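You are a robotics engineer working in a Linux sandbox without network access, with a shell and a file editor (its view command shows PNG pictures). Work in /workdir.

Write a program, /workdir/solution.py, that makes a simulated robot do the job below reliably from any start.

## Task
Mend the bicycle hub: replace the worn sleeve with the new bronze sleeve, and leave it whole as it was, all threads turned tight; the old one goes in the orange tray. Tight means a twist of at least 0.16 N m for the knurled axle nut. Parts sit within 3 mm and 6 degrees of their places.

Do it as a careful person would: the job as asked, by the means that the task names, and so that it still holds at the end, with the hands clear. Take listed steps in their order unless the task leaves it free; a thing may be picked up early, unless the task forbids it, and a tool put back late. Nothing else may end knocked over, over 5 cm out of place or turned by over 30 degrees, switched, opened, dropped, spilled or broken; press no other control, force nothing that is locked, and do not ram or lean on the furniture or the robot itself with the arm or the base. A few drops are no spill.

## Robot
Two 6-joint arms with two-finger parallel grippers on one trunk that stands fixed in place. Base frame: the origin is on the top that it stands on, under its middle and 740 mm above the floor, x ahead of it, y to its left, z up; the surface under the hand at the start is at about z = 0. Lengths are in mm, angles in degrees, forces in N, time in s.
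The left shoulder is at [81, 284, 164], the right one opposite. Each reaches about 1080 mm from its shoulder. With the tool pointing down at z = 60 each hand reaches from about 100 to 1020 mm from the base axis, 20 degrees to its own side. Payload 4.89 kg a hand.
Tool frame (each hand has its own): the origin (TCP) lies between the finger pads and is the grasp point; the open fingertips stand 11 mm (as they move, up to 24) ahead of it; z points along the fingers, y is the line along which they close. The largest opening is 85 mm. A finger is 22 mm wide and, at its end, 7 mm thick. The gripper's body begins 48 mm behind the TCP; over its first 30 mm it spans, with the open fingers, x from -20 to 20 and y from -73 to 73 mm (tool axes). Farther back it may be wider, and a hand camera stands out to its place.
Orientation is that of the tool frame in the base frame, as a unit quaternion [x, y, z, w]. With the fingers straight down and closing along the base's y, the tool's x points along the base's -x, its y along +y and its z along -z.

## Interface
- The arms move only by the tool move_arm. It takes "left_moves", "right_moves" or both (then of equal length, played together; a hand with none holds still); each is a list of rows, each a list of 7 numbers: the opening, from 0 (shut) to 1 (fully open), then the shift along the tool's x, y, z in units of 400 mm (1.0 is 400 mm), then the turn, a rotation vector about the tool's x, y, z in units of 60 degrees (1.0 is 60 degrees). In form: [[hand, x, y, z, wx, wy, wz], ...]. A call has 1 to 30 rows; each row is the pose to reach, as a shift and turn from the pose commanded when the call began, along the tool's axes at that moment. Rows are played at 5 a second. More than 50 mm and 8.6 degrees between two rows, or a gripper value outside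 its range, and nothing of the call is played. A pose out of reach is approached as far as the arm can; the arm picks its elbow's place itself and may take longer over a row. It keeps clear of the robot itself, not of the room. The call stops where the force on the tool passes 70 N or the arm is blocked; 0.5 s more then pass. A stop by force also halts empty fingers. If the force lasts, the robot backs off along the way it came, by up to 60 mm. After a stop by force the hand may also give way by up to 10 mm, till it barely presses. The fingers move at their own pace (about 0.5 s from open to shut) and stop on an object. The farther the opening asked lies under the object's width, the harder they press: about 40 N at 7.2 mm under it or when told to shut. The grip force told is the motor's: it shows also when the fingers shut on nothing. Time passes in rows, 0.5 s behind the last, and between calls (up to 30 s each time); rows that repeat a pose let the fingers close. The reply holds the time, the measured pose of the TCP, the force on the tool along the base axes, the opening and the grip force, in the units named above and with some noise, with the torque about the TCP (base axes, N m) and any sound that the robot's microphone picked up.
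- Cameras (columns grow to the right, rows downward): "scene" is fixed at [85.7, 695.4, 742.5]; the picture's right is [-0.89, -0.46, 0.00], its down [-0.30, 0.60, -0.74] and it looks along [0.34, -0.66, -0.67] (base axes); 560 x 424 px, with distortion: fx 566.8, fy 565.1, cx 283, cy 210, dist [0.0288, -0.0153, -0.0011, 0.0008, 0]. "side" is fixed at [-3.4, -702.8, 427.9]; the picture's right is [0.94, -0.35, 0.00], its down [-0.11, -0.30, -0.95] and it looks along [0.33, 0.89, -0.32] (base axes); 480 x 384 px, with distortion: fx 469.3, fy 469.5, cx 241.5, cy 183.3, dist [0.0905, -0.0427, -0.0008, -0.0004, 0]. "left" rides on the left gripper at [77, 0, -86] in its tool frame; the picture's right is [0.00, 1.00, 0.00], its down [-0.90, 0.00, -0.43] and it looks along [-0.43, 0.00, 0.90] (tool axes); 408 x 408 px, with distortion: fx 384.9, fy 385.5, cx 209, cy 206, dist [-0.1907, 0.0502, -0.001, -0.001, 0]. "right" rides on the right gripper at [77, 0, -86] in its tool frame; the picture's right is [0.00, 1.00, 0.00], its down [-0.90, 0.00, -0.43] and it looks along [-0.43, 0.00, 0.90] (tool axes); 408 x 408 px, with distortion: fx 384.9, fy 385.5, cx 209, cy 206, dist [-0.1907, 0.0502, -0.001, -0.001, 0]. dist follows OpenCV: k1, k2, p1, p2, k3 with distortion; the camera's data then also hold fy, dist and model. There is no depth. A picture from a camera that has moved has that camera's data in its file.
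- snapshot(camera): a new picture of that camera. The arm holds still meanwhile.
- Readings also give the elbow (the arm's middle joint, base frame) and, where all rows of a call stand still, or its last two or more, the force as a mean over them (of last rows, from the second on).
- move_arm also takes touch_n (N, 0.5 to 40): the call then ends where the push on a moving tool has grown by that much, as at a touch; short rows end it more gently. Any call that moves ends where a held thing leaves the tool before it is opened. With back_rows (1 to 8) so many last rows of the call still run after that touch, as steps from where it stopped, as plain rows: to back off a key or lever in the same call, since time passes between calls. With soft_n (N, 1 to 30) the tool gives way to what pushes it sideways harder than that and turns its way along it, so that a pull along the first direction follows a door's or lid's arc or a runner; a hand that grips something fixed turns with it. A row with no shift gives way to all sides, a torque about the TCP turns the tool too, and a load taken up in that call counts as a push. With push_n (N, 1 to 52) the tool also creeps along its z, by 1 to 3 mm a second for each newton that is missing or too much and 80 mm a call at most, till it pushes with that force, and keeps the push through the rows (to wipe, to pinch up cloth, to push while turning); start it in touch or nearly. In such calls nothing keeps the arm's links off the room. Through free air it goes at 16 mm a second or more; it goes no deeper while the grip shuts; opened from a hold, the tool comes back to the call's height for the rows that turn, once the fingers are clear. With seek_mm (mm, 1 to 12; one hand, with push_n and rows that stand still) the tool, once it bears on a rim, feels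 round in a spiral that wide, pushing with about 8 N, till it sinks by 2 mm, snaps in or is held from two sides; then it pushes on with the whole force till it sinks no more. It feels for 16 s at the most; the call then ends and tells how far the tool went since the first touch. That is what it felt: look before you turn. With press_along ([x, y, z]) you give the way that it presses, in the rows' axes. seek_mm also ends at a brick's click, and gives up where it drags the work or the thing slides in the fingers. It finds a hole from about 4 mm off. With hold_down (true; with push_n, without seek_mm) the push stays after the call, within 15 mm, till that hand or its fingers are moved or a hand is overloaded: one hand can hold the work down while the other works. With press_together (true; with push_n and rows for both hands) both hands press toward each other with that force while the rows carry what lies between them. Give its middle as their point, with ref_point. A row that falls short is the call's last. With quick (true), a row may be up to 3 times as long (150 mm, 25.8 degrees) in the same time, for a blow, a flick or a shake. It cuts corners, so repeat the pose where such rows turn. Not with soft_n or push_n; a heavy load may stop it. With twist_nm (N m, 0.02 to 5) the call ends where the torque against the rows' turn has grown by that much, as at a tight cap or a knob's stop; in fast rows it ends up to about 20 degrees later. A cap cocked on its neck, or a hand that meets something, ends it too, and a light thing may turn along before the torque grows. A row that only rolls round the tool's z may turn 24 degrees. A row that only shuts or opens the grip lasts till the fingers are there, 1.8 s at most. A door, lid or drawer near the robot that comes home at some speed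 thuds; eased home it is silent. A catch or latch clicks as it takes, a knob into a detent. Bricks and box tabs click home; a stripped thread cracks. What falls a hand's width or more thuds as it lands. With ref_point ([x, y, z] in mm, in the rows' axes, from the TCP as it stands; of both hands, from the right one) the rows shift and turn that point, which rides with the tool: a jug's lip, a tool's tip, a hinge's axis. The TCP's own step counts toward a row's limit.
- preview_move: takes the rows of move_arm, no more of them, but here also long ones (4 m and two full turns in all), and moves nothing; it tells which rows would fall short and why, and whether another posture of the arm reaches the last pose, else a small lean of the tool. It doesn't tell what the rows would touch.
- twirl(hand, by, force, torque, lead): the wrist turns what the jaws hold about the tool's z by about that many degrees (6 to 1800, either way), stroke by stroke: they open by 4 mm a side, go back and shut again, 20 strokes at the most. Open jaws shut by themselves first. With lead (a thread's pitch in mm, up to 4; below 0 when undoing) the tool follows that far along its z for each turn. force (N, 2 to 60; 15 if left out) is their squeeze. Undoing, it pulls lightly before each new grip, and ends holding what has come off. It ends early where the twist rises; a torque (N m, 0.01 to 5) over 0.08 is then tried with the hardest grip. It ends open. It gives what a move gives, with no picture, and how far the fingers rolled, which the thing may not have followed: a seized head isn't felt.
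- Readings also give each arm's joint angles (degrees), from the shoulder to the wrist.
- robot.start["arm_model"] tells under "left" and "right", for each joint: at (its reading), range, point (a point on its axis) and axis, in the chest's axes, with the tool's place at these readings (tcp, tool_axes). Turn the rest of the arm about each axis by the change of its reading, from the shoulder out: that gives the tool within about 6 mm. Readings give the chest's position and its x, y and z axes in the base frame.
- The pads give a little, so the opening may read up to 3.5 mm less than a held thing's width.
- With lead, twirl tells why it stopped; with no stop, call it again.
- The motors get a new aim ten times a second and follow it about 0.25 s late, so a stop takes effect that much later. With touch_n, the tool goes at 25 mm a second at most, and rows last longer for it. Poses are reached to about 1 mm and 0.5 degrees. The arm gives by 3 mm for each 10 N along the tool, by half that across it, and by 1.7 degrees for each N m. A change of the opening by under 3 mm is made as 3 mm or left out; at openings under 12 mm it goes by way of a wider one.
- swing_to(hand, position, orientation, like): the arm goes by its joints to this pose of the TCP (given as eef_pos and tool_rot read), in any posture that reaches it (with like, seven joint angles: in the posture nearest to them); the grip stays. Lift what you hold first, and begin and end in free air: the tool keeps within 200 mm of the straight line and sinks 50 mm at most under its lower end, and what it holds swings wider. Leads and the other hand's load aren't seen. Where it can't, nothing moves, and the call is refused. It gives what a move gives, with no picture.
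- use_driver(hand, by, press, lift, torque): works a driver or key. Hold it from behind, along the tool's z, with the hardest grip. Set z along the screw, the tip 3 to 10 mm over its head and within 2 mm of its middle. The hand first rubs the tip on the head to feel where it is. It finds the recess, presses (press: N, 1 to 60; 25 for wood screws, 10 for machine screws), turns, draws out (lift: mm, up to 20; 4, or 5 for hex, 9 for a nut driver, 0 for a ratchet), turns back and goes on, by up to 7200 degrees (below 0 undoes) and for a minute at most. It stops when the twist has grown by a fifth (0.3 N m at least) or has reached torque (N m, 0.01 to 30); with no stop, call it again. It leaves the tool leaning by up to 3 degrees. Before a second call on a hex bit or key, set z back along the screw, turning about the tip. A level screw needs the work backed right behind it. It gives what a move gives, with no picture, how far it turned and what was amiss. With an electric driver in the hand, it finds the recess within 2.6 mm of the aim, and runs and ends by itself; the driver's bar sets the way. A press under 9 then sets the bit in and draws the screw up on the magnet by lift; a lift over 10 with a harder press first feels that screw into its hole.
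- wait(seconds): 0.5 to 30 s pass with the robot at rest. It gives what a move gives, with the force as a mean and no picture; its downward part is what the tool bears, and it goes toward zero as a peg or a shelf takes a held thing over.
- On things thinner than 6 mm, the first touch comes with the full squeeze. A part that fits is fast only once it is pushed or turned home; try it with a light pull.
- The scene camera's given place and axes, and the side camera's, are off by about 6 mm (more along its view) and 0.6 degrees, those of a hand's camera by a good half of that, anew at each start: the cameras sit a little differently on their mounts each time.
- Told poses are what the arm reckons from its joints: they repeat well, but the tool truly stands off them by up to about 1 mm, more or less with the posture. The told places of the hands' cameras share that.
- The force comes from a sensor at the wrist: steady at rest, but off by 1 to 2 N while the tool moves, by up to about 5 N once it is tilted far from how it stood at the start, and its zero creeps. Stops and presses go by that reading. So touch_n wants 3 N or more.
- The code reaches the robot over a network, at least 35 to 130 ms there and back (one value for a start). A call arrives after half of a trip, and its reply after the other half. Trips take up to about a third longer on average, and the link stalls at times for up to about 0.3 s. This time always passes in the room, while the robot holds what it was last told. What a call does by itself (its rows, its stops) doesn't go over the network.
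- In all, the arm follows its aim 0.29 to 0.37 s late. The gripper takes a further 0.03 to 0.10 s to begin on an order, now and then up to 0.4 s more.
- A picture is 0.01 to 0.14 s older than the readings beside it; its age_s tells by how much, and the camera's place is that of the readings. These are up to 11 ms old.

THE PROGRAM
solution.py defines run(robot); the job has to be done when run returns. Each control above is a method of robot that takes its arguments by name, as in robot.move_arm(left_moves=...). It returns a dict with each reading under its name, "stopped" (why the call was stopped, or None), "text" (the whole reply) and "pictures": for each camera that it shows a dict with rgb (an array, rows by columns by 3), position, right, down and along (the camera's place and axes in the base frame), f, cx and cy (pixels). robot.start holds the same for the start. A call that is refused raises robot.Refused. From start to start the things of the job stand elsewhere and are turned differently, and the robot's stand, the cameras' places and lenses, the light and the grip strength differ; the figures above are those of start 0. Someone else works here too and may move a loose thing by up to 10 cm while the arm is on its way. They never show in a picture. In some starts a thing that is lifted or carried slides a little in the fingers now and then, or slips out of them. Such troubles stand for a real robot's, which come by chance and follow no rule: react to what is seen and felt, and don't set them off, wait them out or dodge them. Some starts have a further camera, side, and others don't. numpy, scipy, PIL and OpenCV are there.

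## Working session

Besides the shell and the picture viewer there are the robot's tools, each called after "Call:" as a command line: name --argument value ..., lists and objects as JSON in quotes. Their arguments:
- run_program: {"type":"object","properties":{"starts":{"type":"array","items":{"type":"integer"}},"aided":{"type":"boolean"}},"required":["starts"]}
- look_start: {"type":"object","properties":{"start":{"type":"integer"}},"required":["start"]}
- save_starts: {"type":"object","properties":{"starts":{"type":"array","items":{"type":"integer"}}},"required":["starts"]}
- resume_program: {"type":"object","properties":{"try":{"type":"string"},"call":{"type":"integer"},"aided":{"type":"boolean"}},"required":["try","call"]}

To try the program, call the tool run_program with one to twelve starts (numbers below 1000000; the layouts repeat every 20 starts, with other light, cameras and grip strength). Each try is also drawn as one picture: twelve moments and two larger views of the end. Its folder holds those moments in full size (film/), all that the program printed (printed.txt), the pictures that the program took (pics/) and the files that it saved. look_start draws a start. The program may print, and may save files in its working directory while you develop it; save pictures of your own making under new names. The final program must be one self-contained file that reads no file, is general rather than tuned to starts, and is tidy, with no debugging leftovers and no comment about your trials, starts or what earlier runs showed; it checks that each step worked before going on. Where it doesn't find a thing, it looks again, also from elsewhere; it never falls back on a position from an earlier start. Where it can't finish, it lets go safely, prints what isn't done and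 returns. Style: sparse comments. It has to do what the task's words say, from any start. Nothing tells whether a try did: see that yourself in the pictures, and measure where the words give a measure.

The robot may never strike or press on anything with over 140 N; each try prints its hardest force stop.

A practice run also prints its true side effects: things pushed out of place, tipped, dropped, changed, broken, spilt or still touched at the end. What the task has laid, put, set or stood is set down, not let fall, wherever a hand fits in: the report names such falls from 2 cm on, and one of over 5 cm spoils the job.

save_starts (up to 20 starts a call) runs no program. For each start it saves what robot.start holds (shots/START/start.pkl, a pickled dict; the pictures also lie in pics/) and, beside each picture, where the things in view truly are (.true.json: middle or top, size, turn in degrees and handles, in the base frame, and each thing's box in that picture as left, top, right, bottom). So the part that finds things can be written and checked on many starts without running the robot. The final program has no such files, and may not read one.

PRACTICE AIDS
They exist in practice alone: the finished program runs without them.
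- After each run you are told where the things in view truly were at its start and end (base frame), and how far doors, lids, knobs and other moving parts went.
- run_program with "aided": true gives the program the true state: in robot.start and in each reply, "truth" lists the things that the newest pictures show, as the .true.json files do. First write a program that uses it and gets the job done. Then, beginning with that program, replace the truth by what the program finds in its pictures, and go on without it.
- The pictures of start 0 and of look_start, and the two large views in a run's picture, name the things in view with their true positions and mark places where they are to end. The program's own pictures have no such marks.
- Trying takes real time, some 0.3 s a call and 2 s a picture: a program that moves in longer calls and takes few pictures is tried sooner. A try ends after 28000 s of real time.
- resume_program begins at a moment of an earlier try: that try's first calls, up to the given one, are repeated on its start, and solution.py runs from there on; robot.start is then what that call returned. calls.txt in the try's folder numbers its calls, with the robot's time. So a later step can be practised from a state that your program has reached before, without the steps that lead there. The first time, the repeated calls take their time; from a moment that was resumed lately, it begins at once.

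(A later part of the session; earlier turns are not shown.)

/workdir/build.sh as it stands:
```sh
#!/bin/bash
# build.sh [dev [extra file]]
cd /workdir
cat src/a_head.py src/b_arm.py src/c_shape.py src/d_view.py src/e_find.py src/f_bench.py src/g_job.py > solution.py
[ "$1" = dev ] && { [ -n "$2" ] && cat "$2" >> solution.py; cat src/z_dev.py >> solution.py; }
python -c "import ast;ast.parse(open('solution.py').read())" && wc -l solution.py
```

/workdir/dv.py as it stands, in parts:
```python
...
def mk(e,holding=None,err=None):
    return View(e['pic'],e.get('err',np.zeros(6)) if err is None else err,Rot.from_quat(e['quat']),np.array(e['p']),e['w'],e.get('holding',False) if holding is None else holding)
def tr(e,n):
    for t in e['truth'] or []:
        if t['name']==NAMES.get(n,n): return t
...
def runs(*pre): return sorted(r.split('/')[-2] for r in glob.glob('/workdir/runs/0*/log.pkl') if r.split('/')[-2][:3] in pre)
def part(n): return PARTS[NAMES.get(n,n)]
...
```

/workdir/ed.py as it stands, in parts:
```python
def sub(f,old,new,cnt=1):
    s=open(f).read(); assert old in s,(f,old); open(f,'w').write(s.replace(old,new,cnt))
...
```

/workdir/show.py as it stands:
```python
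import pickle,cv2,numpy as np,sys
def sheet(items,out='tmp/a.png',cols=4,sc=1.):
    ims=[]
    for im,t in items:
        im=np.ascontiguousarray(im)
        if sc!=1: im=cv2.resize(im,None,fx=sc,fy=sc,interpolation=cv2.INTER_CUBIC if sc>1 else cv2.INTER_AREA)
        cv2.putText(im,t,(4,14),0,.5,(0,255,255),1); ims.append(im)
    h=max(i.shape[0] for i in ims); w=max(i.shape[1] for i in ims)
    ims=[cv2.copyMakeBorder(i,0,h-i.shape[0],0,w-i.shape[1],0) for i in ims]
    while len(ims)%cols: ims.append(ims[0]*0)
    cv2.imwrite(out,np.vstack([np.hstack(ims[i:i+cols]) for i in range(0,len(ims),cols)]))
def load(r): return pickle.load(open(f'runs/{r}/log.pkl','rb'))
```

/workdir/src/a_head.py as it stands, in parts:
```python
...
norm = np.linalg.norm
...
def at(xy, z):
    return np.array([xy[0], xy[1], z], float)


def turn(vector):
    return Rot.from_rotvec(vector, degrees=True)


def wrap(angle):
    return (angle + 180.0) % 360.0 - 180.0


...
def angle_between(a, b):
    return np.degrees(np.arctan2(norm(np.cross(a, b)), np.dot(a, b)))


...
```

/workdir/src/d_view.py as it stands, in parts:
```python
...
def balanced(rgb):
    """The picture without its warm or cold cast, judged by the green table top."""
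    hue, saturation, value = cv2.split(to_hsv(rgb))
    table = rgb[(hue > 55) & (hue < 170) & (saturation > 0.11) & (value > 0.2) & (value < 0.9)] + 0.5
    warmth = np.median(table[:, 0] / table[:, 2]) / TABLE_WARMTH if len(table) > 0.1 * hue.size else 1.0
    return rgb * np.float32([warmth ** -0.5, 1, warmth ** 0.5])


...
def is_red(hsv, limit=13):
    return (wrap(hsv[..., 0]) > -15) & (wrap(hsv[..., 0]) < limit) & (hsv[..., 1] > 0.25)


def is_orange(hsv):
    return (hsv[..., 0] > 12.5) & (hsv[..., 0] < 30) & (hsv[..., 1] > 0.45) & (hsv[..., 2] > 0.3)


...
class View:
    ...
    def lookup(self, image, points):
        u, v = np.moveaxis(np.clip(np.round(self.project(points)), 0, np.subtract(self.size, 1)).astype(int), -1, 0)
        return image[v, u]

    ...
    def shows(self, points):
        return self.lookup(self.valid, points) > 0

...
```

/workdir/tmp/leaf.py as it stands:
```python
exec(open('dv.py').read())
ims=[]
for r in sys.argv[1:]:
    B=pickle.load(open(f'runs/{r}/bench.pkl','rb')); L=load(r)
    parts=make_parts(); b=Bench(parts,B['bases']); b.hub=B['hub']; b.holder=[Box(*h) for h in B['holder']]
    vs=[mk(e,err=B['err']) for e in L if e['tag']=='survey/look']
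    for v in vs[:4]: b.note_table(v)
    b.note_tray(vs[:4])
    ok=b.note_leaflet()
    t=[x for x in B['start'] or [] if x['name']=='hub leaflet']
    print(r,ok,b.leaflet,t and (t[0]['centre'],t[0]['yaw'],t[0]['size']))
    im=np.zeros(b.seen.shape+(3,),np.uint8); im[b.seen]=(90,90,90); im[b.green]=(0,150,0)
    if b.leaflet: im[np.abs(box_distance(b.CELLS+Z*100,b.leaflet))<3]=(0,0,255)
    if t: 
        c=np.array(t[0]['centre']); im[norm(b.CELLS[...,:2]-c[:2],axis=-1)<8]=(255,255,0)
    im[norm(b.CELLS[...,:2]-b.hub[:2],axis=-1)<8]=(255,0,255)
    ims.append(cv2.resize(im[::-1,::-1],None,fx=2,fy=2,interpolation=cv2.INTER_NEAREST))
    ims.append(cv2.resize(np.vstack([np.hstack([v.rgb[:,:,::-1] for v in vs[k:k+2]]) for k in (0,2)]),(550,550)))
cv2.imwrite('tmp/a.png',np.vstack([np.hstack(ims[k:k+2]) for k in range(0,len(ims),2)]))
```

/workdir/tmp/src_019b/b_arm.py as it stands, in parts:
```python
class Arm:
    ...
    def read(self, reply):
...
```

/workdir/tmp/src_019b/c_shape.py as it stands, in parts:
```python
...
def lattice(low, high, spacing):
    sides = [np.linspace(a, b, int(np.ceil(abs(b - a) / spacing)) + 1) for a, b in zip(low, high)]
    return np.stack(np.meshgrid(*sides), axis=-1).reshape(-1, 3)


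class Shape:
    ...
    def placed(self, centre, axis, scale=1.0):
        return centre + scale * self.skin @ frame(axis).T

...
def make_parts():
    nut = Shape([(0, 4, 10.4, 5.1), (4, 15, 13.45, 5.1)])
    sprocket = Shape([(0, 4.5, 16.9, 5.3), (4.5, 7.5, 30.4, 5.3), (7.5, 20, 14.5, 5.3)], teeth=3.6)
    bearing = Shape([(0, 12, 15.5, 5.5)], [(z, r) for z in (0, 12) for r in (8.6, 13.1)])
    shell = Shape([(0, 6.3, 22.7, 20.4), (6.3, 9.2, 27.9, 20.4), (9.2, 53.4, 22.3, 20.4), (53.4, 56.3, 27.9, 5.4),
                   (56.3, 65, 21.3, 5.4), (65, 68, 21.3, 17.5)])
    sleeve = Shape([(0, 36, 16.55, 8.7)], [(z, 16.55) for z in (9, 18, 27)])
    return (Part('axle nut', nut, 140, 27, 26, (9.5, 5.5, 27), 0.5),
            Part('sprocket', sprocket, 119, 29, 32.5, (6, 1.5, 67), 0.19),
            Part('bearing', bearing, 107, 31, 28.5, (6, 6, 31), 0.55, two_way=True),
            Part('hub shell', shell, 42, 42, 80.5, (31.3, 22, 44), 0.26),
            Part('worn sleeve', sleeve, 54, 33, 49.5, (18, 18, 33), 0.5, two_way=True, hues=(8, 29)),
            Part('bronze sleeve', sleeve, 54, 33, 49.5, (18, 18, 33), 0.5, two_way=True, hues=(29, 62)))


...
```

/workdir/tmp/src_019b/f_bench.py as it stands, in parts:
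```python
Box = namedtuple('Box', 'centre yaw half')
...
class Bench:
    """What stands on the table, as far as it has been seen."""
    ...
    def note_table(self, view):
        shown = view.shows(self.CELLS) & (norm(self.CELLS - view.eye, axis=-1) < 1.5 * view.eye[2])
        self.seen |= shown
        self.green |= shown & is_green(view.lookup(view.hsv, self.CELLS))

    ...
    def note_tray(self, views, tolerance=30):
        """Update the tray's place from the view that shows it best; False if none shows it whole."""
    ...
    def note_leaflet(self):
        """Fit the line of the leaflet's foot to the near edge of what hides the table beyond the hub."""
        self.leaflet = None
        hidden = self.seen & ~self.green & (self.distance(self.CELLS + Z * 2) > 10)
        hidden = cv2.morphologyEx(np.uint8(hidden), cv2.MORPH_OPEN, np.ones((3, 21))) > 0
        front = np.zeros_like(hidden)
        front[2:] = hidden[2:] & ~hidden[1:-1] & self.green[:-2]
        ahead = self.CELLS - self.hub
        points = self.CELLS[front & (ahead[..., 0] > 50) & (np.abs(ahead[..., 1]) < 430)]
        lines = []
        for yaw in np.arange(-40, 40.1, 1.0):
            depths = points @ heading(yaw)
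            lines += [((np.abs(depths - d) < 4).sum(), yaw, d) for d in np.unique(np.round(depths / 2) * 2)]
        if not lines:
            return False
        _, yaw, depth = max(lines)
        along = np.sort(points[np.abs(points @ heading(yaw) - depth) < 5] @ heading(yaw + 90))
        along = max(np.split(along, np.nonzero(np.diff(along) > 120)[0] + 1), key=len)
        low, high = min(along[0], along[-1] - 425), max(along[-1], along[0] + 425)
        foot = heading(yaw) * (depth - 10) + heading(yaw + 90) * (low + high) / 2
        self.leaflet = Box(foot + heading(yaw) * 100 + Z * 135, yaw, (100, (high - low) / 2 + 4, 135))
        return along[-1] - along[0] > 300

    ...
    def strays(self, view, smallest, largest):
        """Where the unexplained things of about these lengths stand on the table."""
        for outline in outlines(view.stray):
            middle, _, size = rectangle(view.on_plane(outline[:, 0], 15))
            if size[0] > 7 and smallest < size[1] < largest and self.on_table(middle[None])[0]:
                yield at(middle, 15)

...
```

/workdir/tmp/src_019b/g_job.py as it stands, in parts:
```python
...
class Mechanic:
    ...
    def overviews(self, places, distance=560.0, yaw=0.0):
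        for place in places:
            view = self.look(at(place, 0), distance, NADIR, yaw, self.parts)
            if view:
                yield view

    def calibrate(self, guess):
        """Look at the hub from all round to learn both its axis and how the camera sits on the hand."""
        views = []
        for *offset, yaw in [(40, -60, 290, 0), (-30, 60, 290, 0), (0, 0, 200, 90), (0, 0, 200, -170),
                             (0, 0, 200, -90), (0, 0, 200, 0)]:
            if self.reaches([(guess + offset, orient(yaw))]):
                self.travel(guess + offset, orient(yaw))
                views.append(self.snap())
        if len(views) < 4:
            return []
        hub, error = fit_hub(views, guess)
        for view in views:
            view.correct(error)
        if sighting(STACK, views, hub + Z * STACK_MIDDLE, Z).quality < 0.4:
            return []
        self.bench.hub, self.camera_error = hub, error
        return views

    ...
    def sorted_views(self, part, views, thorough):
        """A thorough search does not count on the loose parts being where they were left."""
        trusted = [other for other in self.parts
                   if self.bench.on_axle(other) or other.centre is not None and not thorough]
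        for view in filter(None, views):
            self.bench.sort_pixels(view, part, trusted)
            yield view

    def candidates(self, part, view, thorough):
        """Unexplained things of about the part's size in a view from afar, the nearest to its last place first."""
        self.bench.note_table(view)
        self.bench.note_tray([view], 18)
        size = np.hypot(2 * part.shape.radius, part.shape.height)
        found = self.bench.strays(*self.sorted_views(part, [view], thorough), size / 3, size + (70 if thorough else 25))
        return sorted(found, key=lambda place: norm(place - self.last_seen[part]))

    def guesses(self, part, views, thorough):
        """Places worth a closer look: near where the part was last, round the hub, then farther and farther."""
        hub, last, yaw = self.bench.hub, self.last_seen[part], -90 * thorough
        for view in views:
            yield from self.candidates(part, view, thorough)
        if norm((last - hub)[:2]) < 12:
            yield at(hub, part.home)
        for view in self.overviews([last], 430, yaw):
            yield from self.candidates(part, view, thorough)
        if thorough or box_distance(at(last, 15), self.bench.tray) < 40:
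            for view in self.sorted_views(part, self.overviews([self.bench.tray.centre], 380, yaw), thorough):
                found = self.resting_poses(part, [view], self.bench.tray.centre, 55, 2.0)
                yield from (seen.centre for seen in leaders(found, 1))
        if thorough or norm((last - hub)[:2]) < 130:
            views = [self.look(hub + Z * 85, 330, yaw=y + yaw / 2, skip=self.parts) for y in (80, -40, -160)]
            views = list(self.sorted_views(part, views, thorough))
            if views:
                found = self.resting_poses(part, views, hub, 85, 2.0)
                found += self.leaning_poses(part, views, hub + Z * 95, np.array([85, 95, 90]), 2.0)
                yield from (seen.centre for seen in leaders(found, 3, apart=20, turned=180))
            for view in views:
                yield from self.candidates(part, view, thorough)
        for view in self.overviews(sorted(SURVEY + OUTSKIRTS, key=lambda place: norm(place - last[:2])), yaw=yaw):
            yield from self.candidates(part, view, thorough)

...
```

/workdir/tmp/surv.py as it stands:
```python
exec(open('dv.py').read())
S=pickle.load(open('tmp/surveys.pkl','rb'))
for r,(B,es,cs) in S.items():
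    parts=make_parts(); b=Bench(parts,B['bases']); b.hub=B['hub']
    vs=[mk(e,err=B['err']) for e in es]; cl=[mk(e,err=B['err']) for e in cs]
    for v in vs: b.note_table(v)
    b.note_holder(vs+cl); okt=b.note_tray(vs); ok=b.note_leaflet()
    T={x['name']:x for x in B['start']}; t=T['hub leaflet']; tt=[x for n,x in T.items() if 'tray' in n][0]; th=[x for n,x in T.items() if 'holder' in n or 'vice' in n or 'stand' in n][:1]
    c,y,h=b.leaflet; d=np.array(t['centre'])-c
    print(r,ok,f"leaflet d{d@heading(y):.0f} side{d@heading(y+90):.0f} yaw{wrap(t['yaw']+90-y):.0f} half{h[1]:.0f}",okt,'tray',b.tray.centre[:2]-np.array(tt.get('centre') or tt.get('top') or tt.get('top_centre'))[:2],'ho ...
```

```bash
cd /workdir && export OMP_NUM_THREADS=1 OPENBLAS_NUM_THREADS=1 && sed -i "s/tt=\[x for n,x in T.items() if 'tray' in n\]\[0\]/tt=T.get('orange tray',dict(centre=B['tray'][0].tolist()))/" tmp/surv.py; (timeout 500 python tmp/surv.py | tail -n +16 > tmp/o0.txt) &
cat > tmp/hues.py <<'E'
exec(open('dv.py').read())
import collections
R=collections.defaultdict(list)
bal=balanced
for r in runs('015','016','017','019'):
    L=load(r)
    for e in L:
        if not any(k in e['tag'] for k in ('confirm','inspect','is_seated')) or e['holding']: continue
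        vs=None
        for n in ('worn sleeve','bronze sleeve'):
            t=tr(e,n)
            if not t or t['tilt']>3: continue
            c=np.array(t['centre'])
            if norm(c-e['p'])>190: continue
            sh=tr(e,'hub shell')
            if sh and norm(np.array(sh['centre'])-c)<20: continue
            if vs is None:
                balanced=lambda x:x; a=mk(e); balanced=bal; vs=(a,mk(e))
            if not 18<angle_between(vs[0].eye-c,Z)<162: continue
            pts=PARTS[n].shape.placed(c,Z,0.8)
            if vs[0].shows(pts).mean()<0.9: continue
            row=[]
            for v in vs:
                h,s,_=v.lookup(v.hsv,pts[v.shows(pts)]).T
                row+=[np.median(h[s>0.36]) if (s>0.36).any() else np.nan,(s>0.36).mean()]
            R[n].append((*row,r,e['n']))
for n in R:
    A=np.array([x[:4] for x in R[n]])
    np.set_printoptions(precision=2)
    print(n,len(A)); print(np.nanpercentile(A,[0,1,5,25,50,75,95,99,100],axis=0).T)
    for k in (2,3): print([(round(x[k],2),x[4],x[5]) for x in sorted(R[n],key=lambda x:x[k])[:4]])
    print([(round(x[2],2),x[4],x[5]) for x in sorted(R[n],key=lambda x:-x[2])[:4]])
E
timeout 550 python tmp/hues.py; wait; cat tmp/o0.txt
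```

```text
bronze sleeve 267
[[32.32 33.47 34.46 36.02 37.55 39.14 43.59 46.8  47.45]
 [ 0.45  0.57  0.65  1.    1.    1.    1.    1.    1.  ]
 [32.89 33.81 34.64 36.14 37.27 38.75 42.06 44.87 46.91]
 [ 0.45  0.57  0.66  1.    1.    1.    1.    1.    1.  ]]
[(np.float32(32.89), '019_start56', 359), (np.float32(33.32), '017_start54', 303), (np.float32(33.79), '019_start57', 385), (np.float32(33.82), '019_start60', 377)]
[(np.float64(0.45), '019_start61', 92), (np.float64(0.51), '015_start1', 173), (np.float64(0.57), '016_start21', 167), (np.float64(0.57), '016_start33', 437)]
[(np.float32(46.91), '017_start39', 52), (np.float32(45.84), '015_start19', 290), (np.float32(45.15), '016_start28', 602), (np.float32(44.73), '016_start28', 463)]
worn sleeve 118
[[16.56 16.7  17.51 21.01 22.6  24.03 26.03 28.2  28.73]
 [ 0.62  0.64  0.81  0.87  0.93  1.    1.    1.    1.  ]
 [16.47 16.82 17.68 21.   22.56 24.04 26.31 27.57 28.01]
 [ 0.58  0.6   0.81  0.86  0.93  1.    1.    1.    1.  ]]
[(np.float32(16.47), '015_start17', 173), (np.float32(16.79), '016_start20', 258), (np.float32(17.0), '016_start34', 363), (np.float32(17.31), '016_start29', 432)]
[(np.float64(0.58), '016_start22', 191), (np.float64(0.59), '016_start22', 185), (np.float64(0.64), '015_start11', 138), (np.float64(0.69), '015_start11', 135)]
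[(np.float32(28.01), '015_start1', 154), (np.float32(27.66), '016_start28', 527), (np.float32(27.14), '016_start28', 298), (np.float32(27.07), '016_start28', 294)]
015_start14 False leaflet d-1 side94 yaw0 half317 True tray [0.2 0.1] holder 0
015_start15 True leaflet d-0 side-27 yaw0 half244 True tray [ 2.4 -0. ] holder 0
015_start16 True leaflet d-2 side16 yaw0 half237 True tray [2.  2.1] holder 0
015_start17 True leaflet d1 side24 yaw0 half240 True tray [3.1 0.1] holder 0
015_start18 True leaflet d6 side27 yaw0 half251 True tray [-3.1 -0.7] holder 0
015_start19 True leaflet d1 side21 yaw0 half247 True tray [ 1.6 -0.4] holder 0
015_start2 True leaflet d-2 side-17 yaw0 half239 True tray [1.5 1.5] holder 0
015_start3 True leaflet d-1 side5 yaw-1 half223 True tray [ 1.7 -2.1] holder 0
016_start20 True leaflet d3 side24 yaw0 half251 True tray [-0.2  0.3] holder 0
016_start21 True leaflet d0 side29 yaw0 half249 True tray [ 3.1 -0.8] holder 0
016_start22 True leaflet d0 side-19 yaw0 half241 True tray [ 2.2 -0.1] holder 0
016_start24 True leaflet d3 side-35 yaw0 half253 True tray [1.7 0.8] holder 0
016_start26 True leaflet d1 side4 yaw0 half227 True tray [1.6 1.1] holder 0
016_start27 True leaflet d-1 side-33 yaw0 half252 True tray [2.3 0.9] holder 0
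016_start28 True leaflet d2 side-2 yaw-1 half221 True tray [ 1.4 -0.9] holder 0
016_start29 True leaflet d1 side8 yaw0 half230 True tray [ 3.8 -0.8] holder 0
016_start30 True leaflet d-0 side-23 yaw0 half245 True tray [2.1 0. ] holder 0
016_start31 True leaflet d-2 side29 yaw0 half248 True tray [ 2.2 -0.4] holder 0
016_start33 True leaflet d2 side-24 yaw0 half245 True tray [4.6 0.5] holder 0
016_start34 True leaflet d-1 side-1 yaw0 half223 True tray [ 2.3 -0.8] holder 0
017_start32 True leaflet d-315 side6 yaw-18 half265 True tray [3.  0.8] holder 0
017_start35 True leaflet d-0 side-25 yaw0 half242 True tray [2.9 0.5] holder 0
017_start36 True leaflet d0 side32 yaw0 half253 True tray [1.6 1.5] holder 0
017_start37 True leaflet d1 side24 yaw0 half240 True tray [ 1.7 -0. ] holder 0
017_start38 True leaflet d-0 side22 yaw0 half249 True tray [2.  3.5] holder 0
017_start39 True leaflet d1 side29 yaw0 half255 True tray [2.4 1.4] holder 0
017_start46 True leaflet d1 side14 yaw0 half233 True tray [ 1.9 -0.5] holder 0
017_start47 True leaflet d1 side-21 yaw0 half240 True tray [ 3.1 -0.5] holder 0
017_start48 True leaflet d2 side-2 yaw-1 half221 True tray [0.5 0.1] holder 0
017_start49 True leaflet d1 side14 yaw0 half236 True tray [1.5 0.3] holder 0
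017_start53 True leaflet d-0 side-27 yaw0 half247 True tray [4.7 1.5] holder 0
017_start54 True leaflet d1 side-3 yaw-1 half221 True tray [2.2 1.4] holder 0
019_start108 True leaflet d-0 side-2 yaw-1 half221 True tray [2.1 0.5] holder 0
019_start52 True leaflet d1 side-30 yaw0 half249 True tray [2.  0.2] holder 0
019_start53 True leaflet d-0 side-25 yaw0 half249 True tray [5.6 0.7] holder 0
019_start55 True leaflet d2 side-29 yaw0 half246 True tray [ 2.5 -0.1] holder 0
019_start56 True leaflet d0 side10 yaw0 half234 True tray [2.1 0.6] holder 0
019_start57 True leaflet d1 side22 yaw0 half243 True tray [1.7 0.9] holder 0
019_start58 False leaflet d-23 side96 yaw10 half363 True tray [ 2.6 -0.2] holder 0
019_start59 True leaflet d3 side22 yaw0 half249 True tray [0.8 0.5] holder 0
019_start60 True leaflet d5 side28 yaw0 half255 True tray [-1.6  0.7] holder 0
019_start61 True leaflet d0 side16 yaw0 half237 True tray [2.5 0.2] holder 0
019_start62 True leaflet d0 side-9 yaw0 half231 True tray [-1.2 -2.5] holder 0
019_start63 True leaflet d-1 side13 yaw-1 half235 True tray [1.8 0.3] holder 0
```

```bash
cd /workdir && export OMP_NUM_THREADS=1 OPENBLAS_NUM_THREADS=1 && sed -i 's/v.rgb\[:,:,::-1\] for v in vs/np.uint8(np.clip(v.rgb[:,:,::-1],0,255)) for v in vs/' tmp/leaf.py && rm -f tmp/a.png; python tmp/leaf.py 015_start14 017_start32 019_start58
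```

```text
015_start14 False Box(centre=array([585. , -34.2, 135. ]), yaw=np.float64(-4.0), half=(100, np.float64(316.9938004759232), 135)) ([591.0, 60.0, 133.0], -94.0, [420.0, 193.0, 265.0])
017_start32 True Box(centre=array([814.2, 109.6, 135. ]), yaw=np.float64(1.0), half=(100, np.float64(265.02497799435184), 135)) ([499.0, 110.0, 133.0], -107.0, [420.0, 193.0, 265.0])
019_start58 False Box(centre=array([604. ,  -7.5, 135. ]), yaw=np.float64(-1.0), half=(100, np.float64(362.9751473068036), 135)) ([583.0, 89.0, 133.0], -81.0, [420.0, 193.0, 265.0])
```

View /workdir/tmp/a.png

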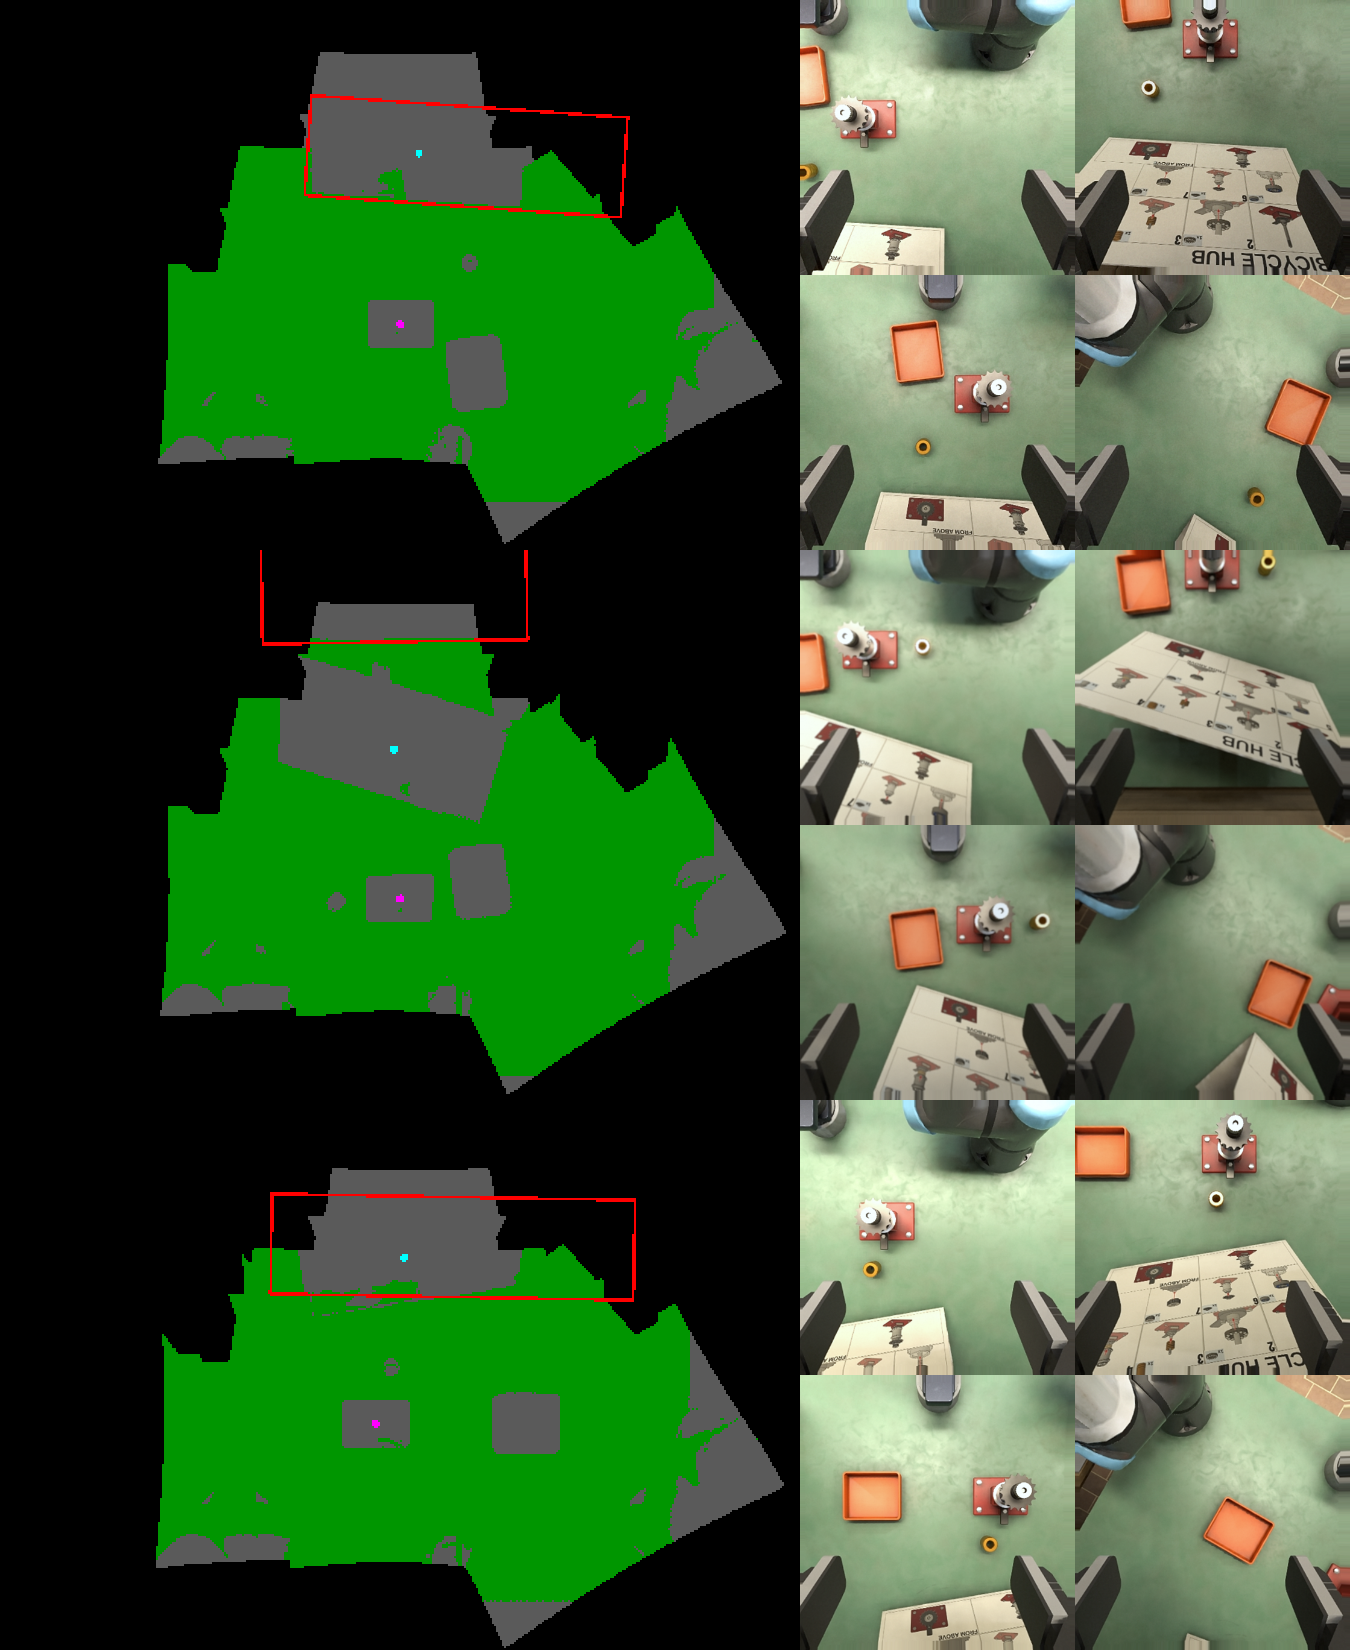

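```bash
cd /workdir && export OMP_NUM_THREADS=1 OPENBLAS_NUM_THREADS=1 && python - <<'E'
exec(open('ed.py').read())
D='src/d_view.py'; F='src/f_bench.py'
sub(D,"    return rgb * np.float32([warmth ** -0.5, 1, warmth ** 0.5])\n","    gains = np.float32([warmth ** -0.5, 1, warmth ** 0.5])\n    return np.minimum(rgb * gains / gains.min(), 255)\n")
sub(F,'''        points = self.CELLS[front & (ahead[..., 0] > 50) & (np.abs(ahead[..., 1]) < 430)]
''','''        front &= (ahead[..., 0] > 50) & (np.abs(ahead[..., 1]) < 430)
        points = self.CELLS[front & (front.cumsum(axis=0) == 1)]
''')
E
(timeout 500 python tmp/surv.py > tmp/o0.txt) & timeout 550 python tmp/hues.py; wait; awk '{print $1,$2,$4,$5,$6,$7,$8,$10,$11,$12,$13,$14}' tmp/o0.txt
```

```text
bronze sleeve 267
[[32.32 33.47 34.46 36.02 37.55 39.14 43.59 46.8  47.45]
 [ 0.45  0.57  0.65  1.    1.    1.    1.    1.    1.  ]
 [32.89 33.81 34.64 36.14 37.3  38.79 42.08 45.69 46.91]
 [ 0.45  0.57  0.65  1.    1.    1.    1.    1.    1.  ]]
[(np.float32(32.89), '019_start56', 359), (np.float32(33.32), '017_start54', 303), (np.float32(33.79), '019_start57', 385), (np.float32(33.82), '019_start60', 377)]
[(np.float64(0.45), '019_start61', 92), (np.float64(0.51), '015_start1', 173), (np.float64(0.56), '016_start33', 437), (np.float64(0.57), '016_start21', 167)]
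[(np.float32(46.91), '017_start39', 52), (np.float32(45.84), '015_start19', 290), (np.float32(45.77), '016_start28', 602), (np.float32(45.64), '016_start28', 463)]
worn sleeve 118
[[16.56 16.7  17.51 21.01 22.6  24.03 26.03 28.2  28.73]
 [ 0.62  0.64  0.81  0.87  0.93  1.    1.    1.    1.  ]
 [16.47 16.82 17.68 21.   22.56 24.04 26.31 27.57 28.01]
 [ 0.58  0.6   0.81  0.86  0.93  1.    1.    1.    1.  ]]
[(np.float32(16.47), '015_start17', 173), (np.float32(16.79), '016_start20', 258), (np.float32(17.0), '016_start34', 363), (np.float32(17.31), '016_start29', 432)]
[(np.float64(0.58), '016_start22', 191), (np.float64(0.59), '016_start22', 185), (np.float64(0.64), '015_start11', 138), (np.float64(0.69), '015_start11', 135)]
[(np.float32(28.01), '015_start1', 154), (np.float32(27.66), '016_start28', 527), (np.float32(27.14), '016_start28', 298), (np.float32(27.07), '016_start28', 294)]
013_start0 True d1 side31 yaw0 half253 True [ 2.6 -1. ] holder
013_start10 True d-2 side-19 yaw0 half241 True [2.6 0. ] holder 0
013_start4 True d-1 side-31 yaw0 half249 True [ 3.1 -0.9] holder 0
013_start5 True d1 side30 yaw0 half251 True [4.4 0. ] holder 0
013_start6 True d1 side2 yaw0 half225 True [ 0.9 -0.1] holder 0
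013_start7 True d-1 side-27 yaw0 half247 True [ 4. -0.4] holder 0
013_start8 True d-0 side-2 yaw-1 half221 True [1.9 0.7] holder 0 
013_start9 True d-1 side21 yaw0 half242 True [3.7 0.6] holder 0 
014_start1 True d0 side17 yaw0 half237 True [1.4 1.6] holder 0 
014_start11 True d0 side19 yaw0 half238 True [1.5 0.3] holder 0 
014_start2 True d0 side-23 yaw0 half241 True [0.8 1.5] holder 0 
015_start1 True d0 side15 yaw0 half235 True [1.3 1.8] holder 0 
015_start11 True d0 side1 yaw0 half220 True [1.6 0.8] holder 0 
015_start12 True d1 side-32 yaw0 half251 True [1.5 0.2] holder 0 
015_start13 True d2 side-22 yaw0 half243 True [3.4 1.2] holder 0 
015_start14 True d-1 side0 yaw0 half223 True [0.2 0. ] holder 0
015_start15 True d-0 side-27 yaw0 half244 True [ 2.4 -0. ] holder
015_start16 True d-2 side16 yaw0 half237 True [2. 2.1] holder 0 
015_start17 True d1 side24 yaw0 half240 True [3.1 0.1] holder 0 
015_start18 True d6 side27 yaw0 half251 True [-3. -0.7] holder 0 
015_start19 True d1 side21 yaw0 half247 True [ 1.6 -0.4] holder 0
015_start2 True d-2 side-17 yaw0 half239 True [1.5 1.5] holder 0 
015_start3 True d-1 side5 yaw-1 half223 True [ 1.7 -2.1] holder 0
016_start20 True d3 side24 yaw0 half251 True [-0.2 0.3] holder 0 
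016_start21 True d0 side29 yaw0 half249 True [ 3.1 -0.8] holder 0
016_start22 True d0 side-19 yaw0 half241 True [ 2.2 -0.1] holder 0
016_start24 True d3 side-35 yaw0 half253 True [1.7 0.8] holder 0 
016_start26 True d1 side4 yaw0 half227 True [1.6 1.1] holder 0 
016_start27 True d-1 side-33 yaw0 half252 True [2.3 0.9] holder 0 
016_start28 True d2 side-2 yaw-1 half221 True [ 1.4 -0.8] holder 0
016_start29 True d1 side8 yaw0 half230 True [ 3.8 -0.7] holder 0
016_start30 True d-0 side-23 yaw0 half245 True [2.1 0. ] holder 0
016_start31 True d-1 side1 yaw1 half218 True [ 2.2 -0.4] holder 0
016_start33 True d2 side-24 yaw0 half245 True [4.6 0.5] holder 0 
016_start34 True d-1 side-1 yaw0 half223 True [ 2.3 -0.8] holder 0
017_start32 True d1 side-38 yaw0 half254 True [3. 0.8] holder 0 
017_start35 True d-0 side-25 yaw0 half242 True [2.9 0.5] holder 0 
017_start36 True d0 side32 yaw0 half253 True [1.7 1.5] holder 0 
017_start37 True d1 side24 yaw0 half240 True [ 1.8 -0.1] holder 0
017_start38 True d-0 side22 yaw0 half249 True [2. 3.5] holder 0 
017_start39 True d1 side29 yaw0 half255 True [2.4 1.4] holder 0 
017_start46 True d1 side14 yaw0 half233 True [ 1.9 -0.5] holder 0
017_start47 True d1 side-21 yaw0 half240 True [ 3.4 -0.5] holder 0
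017_start48 True d2 side-2 yaw-1 half221 True [0.5 0.1] holder 0 
017_start49 True d1 side14 yaw0 half236 True [1.5 0.3] holder 0 
017_start53 True d-0 side-27 yaw0 half247 True [4.7 1.5] holder 0 
017_start54 True d1 side-3 yaw-1 half221 True [2.5 1.5] holder 0 
019_start108 True d-0 side-2 yaw-1 half221 True [2.1 0.5] holder 0 
019_start52 True d1 side-30 yaw0 half249 True [2.1 0.2] holder 0 
019_start53 True d-0 side-25 yaw0 half249 True [5.6 0.6] holder 0 
019_start55 True d2 side-29 yaw0 half246 True [ 2.5 -0.1] holder 0
019_start56 True d0 side10 yaw0 half234 True [2.1 0.6] holder 0 
019_start57 True d1 side22 yaw0 half243 True [1.7 0.9] holder 0 
019_start58 True d-2 side26 yaw0 half249 True [ 2.6 -0.2] holder 0
019_start59 True d3 side22 yaw0 half249 True [0.8 0.5] holder 0 
019_start60 True d5 side28 yaw0 half255 True [-1.6 0.7] holder 0 
019_start61 True d-2 side27 yaw0 half247 True [2.5 0.2] holder 0 
019_start62 True d0 side-9 yaw0 half231 True [-1.2 -2.5] holder 0 
019_start63 True d-1 side13 yaw-1 half235 True [1.8 0.3] holder 0 
```

```bash
cd /workdir && export OMP_NUM_THREADS=1 OPENBLAS_NUM_THREADS=1 && python - <<'E'
exec(open('ed.py').read())
sub('src/c_shape.py','hues=(8, 29)','hues=(8, 30.5)')
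sub('src/c_shape.py','hues=(29, 62)','hues=(30.5, 62)')
sub(G,'''    def candidates(self, part, view, thorough):
        """Unexplained things of about the part's size in a view from afar, the nearest to its last place first."""
        self.bench.note_table(view)
        self.bench.note_tray([view], 18)
        size = np.hypot(2 * part.shape.radius, part.shape.height)
        found = self.bench.strays(*self.sorted_views(part, [view], thorough), size / 3, size + (70 if thorough else 25))
        return sorted(found, key=lambda place: norm(place - self.last_seen[part]))
''','''    def candidates(self, part, views, thorough):
        """Unexplained things of about the part's size in views from afar, the nearest to its last place first."""
        size, found = np.hypot(2 * part.shape.radius, part.shape.height), []
        self.bench.note_tray(views, 18)
        for view in self.sorted_views(part, views, thorough):
            self.bench.note_table(view)
            found += self.bench.strays(view, size / 3, size + (70 if thorough else 25))
        return sorted(found, key=lambda place: norm(place - self.last_seen[part]))
''')
sub(G,'''        for view in views:
            yield from self.candidates(part, view, thorough)
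        if norm((last - hub)[:2]) < 12:''','''        yield from self.candidates(part, views, thorough)
        if norm((last - hub)[:2]) < 12:''')
sub(G,'''        for view in self.overviews([last], 430, yaw):
            yield from self.candidates(part, view, thorough)
''','''        yield from self.candidates(part, list(self.overviews([last], 430, yaw)), thorough)
''')
sub(G,'''            for view in views:
                yield from self.candidates(part, view, thorough)
''','''            yield from self.candidates(part, views, thorough)
''')
sub(G,"            yield from self.candidates(part, view, thorough)\n","            yield from self.candidates(part, [view], thorough)\n")
E
sed -n '/def candidates/,/def identify/p' src/g_job.py
cat > tmp/cols.py <<'E'
exec(open('dv.py').read())
np.set_printoptions(precision=2)
S=pickle.load(open('tmp/surveys.pkl','rb'))
A=[];C=[]
for r,(B,es,cs) in S.items():
    tray=Box(*B['tray']); pl=Box(*B['holder'][0])
    tp=at(tray.centre,4)+turn(Z*tray.yaw).apply(lattice((-40,-50,0),(40,50,0),5))
    pp=pl.centre+turn(Z*pl.yaw).apply(np.concatenate([lattice((-22,s*40,10),(22,s*58,10),3) for s in (1,-1)]))
    vs=[mk(e,err=B['err']) for e in es]
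    for v in vs:
        if v.shows(tp).all(): h=v.lookup(v.hsv,tp); A.append([*np.percentile(h[:,0],[10,50,90]),np.percentile(h[:,1],10),is_orange(h).mean()])
        if v.shows(pp).all(): h=v.lookup(v.hsv,pp); h=h[h[:,1]>0.25]; C.append([*np.percentile(wrap(h[:,0]),[25,50,75]),len(h)/len(pp),is_red(h).mean()])
    m=Mechanic.__new__(Mechanic); m.parts=make_parts(); b=m.bench=Bench(m.parts,B['bases']); b.hub=B['hub']; b.tray=tray; b.holder=[Box(*h) for h in B['holder']]
    for v in vs: b.note_table(v)
    b.note_leaflet()
    for p in m.parts[:-1]: p.centre=at(b.hub,p.home)
    m.last_seen={m.parts[-1]:b.hub}
    f=m.candidates(m.parts[-1],vs,False); t=[x for x in B['start'] if x['name']=='bronze sleeve']
    if t:
        d=[round(norm((p-t[0]['centre'])[:2])) for p in f]
        if not d or d[0]>12: print(r,d)
print(np.percentile(A,[0,2,50,98,100],axis=0)); print(np.percentile(C,[0,2,50,98,100],axis=0))
E
timeout 550 python tmp/cols.py
```

```text
    def candidates(self, part, views, thorough):
        """Unexplained things of about the part's size in views from afar, the nearest to its last place first."""
        size, found = np.hypot(2 * part.shape.radius, part.shape.height), []
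        self.bench.note_tray(views, 18)
        for view in self.sorted_views(part, views, thorough):
            self.bench.note_table(view)
            found += self.bench.strays(view, size / 3, size + (70 if thorough else 25))
        return sorted(found, key=lambda place: norm(place - self.last_seen[part]))

    def guesses(self, part, views, thorough):
        """Places worth a closer look: near where the part was last, round the hub, then farther and farther."""
        hub, last, yaw = self.bench.hub, self.last_seen[part], -90 * thorough
        yield from self.candidates(part, views, thorough)
        if norm((last - hub)[:2]) < 12:
            yield at(hub, part.home)
        yield from self.candidates(part, list(self.overviews([last], 430, yaw)), thorough)
        if thorough or box_distance(at(last, 15), self.bench.tray) < 40:
            for view in self.sorted_views(part, self.overviews([self.bench.tray.centre], 380, yaw), thorough):
                found = self.resting_poses(part, [view], self.bench.tray.centre, 55, 2.0)
                yield from (seen.centre for seen in leaders(found, 1))
        if thorough or norm((last - hub)[:2]) < 130:
            views = [self.look(hub + Z * 85, 330, yaw=y + yaw / 2, skip=self.parts) for y in (80, -40, -160)]
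            views = list(self.sorted_views(part, views, thorough))
            if views:
                found = self.resting_poses(part, views, hub, 85, 2.0)
                found += self.leaning_poses(part, views, hub + Z * 95, np.array([85, 95, 90]), 2.0)
                yield from (seen.centre for seen in leaders(found, 3, apart=20, turned=180))
            yield from self.candidates(part, views, thorough)
        for view in self.overviews(sorted(SURVEY + OUTSKIRTS, key=lambda place: norm(place - last[:2])), yaw=yaw):
            yield from self.candidates(part, [view], thorough)

    def identify(self, part, views, place):
015_start16 [13, 7, 1, 2]
017_start36 [16, 7, 2, 1, 345]
019_start58 [216, 2, 3, 4, 274, 416]
019_start61 [137, 0, 4, 4, 291, 390]
[[14.08 15.   15.89  0.18  0.31]
 [14.4  15.28 16.33  0.2   0.47]
 [16.11 17.46 18.9   0.64  1.  ]
 [21.12 25.99 90.53  0.71  1.  ]
 [22.13 77.24 98.16  0.73  1.  ]]
[[ 4.77  5.35  5.98  0.5   0.42]
 [ 5.01  5.92  6.39  0.5   0.87]
 [ 7.2   8.06  8.93  0.58  0.97]
 [10.11 10.86 12.03  1.    1.  ]
 [11.51 14.57 16.39  1.    1.  ]]
```

```bash
cd /workdir && ./build.sh dev && awk 'length>120{print FILENAME": "FNR}' src/[a-g]*.py
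```

```text
1753 solution.py
```

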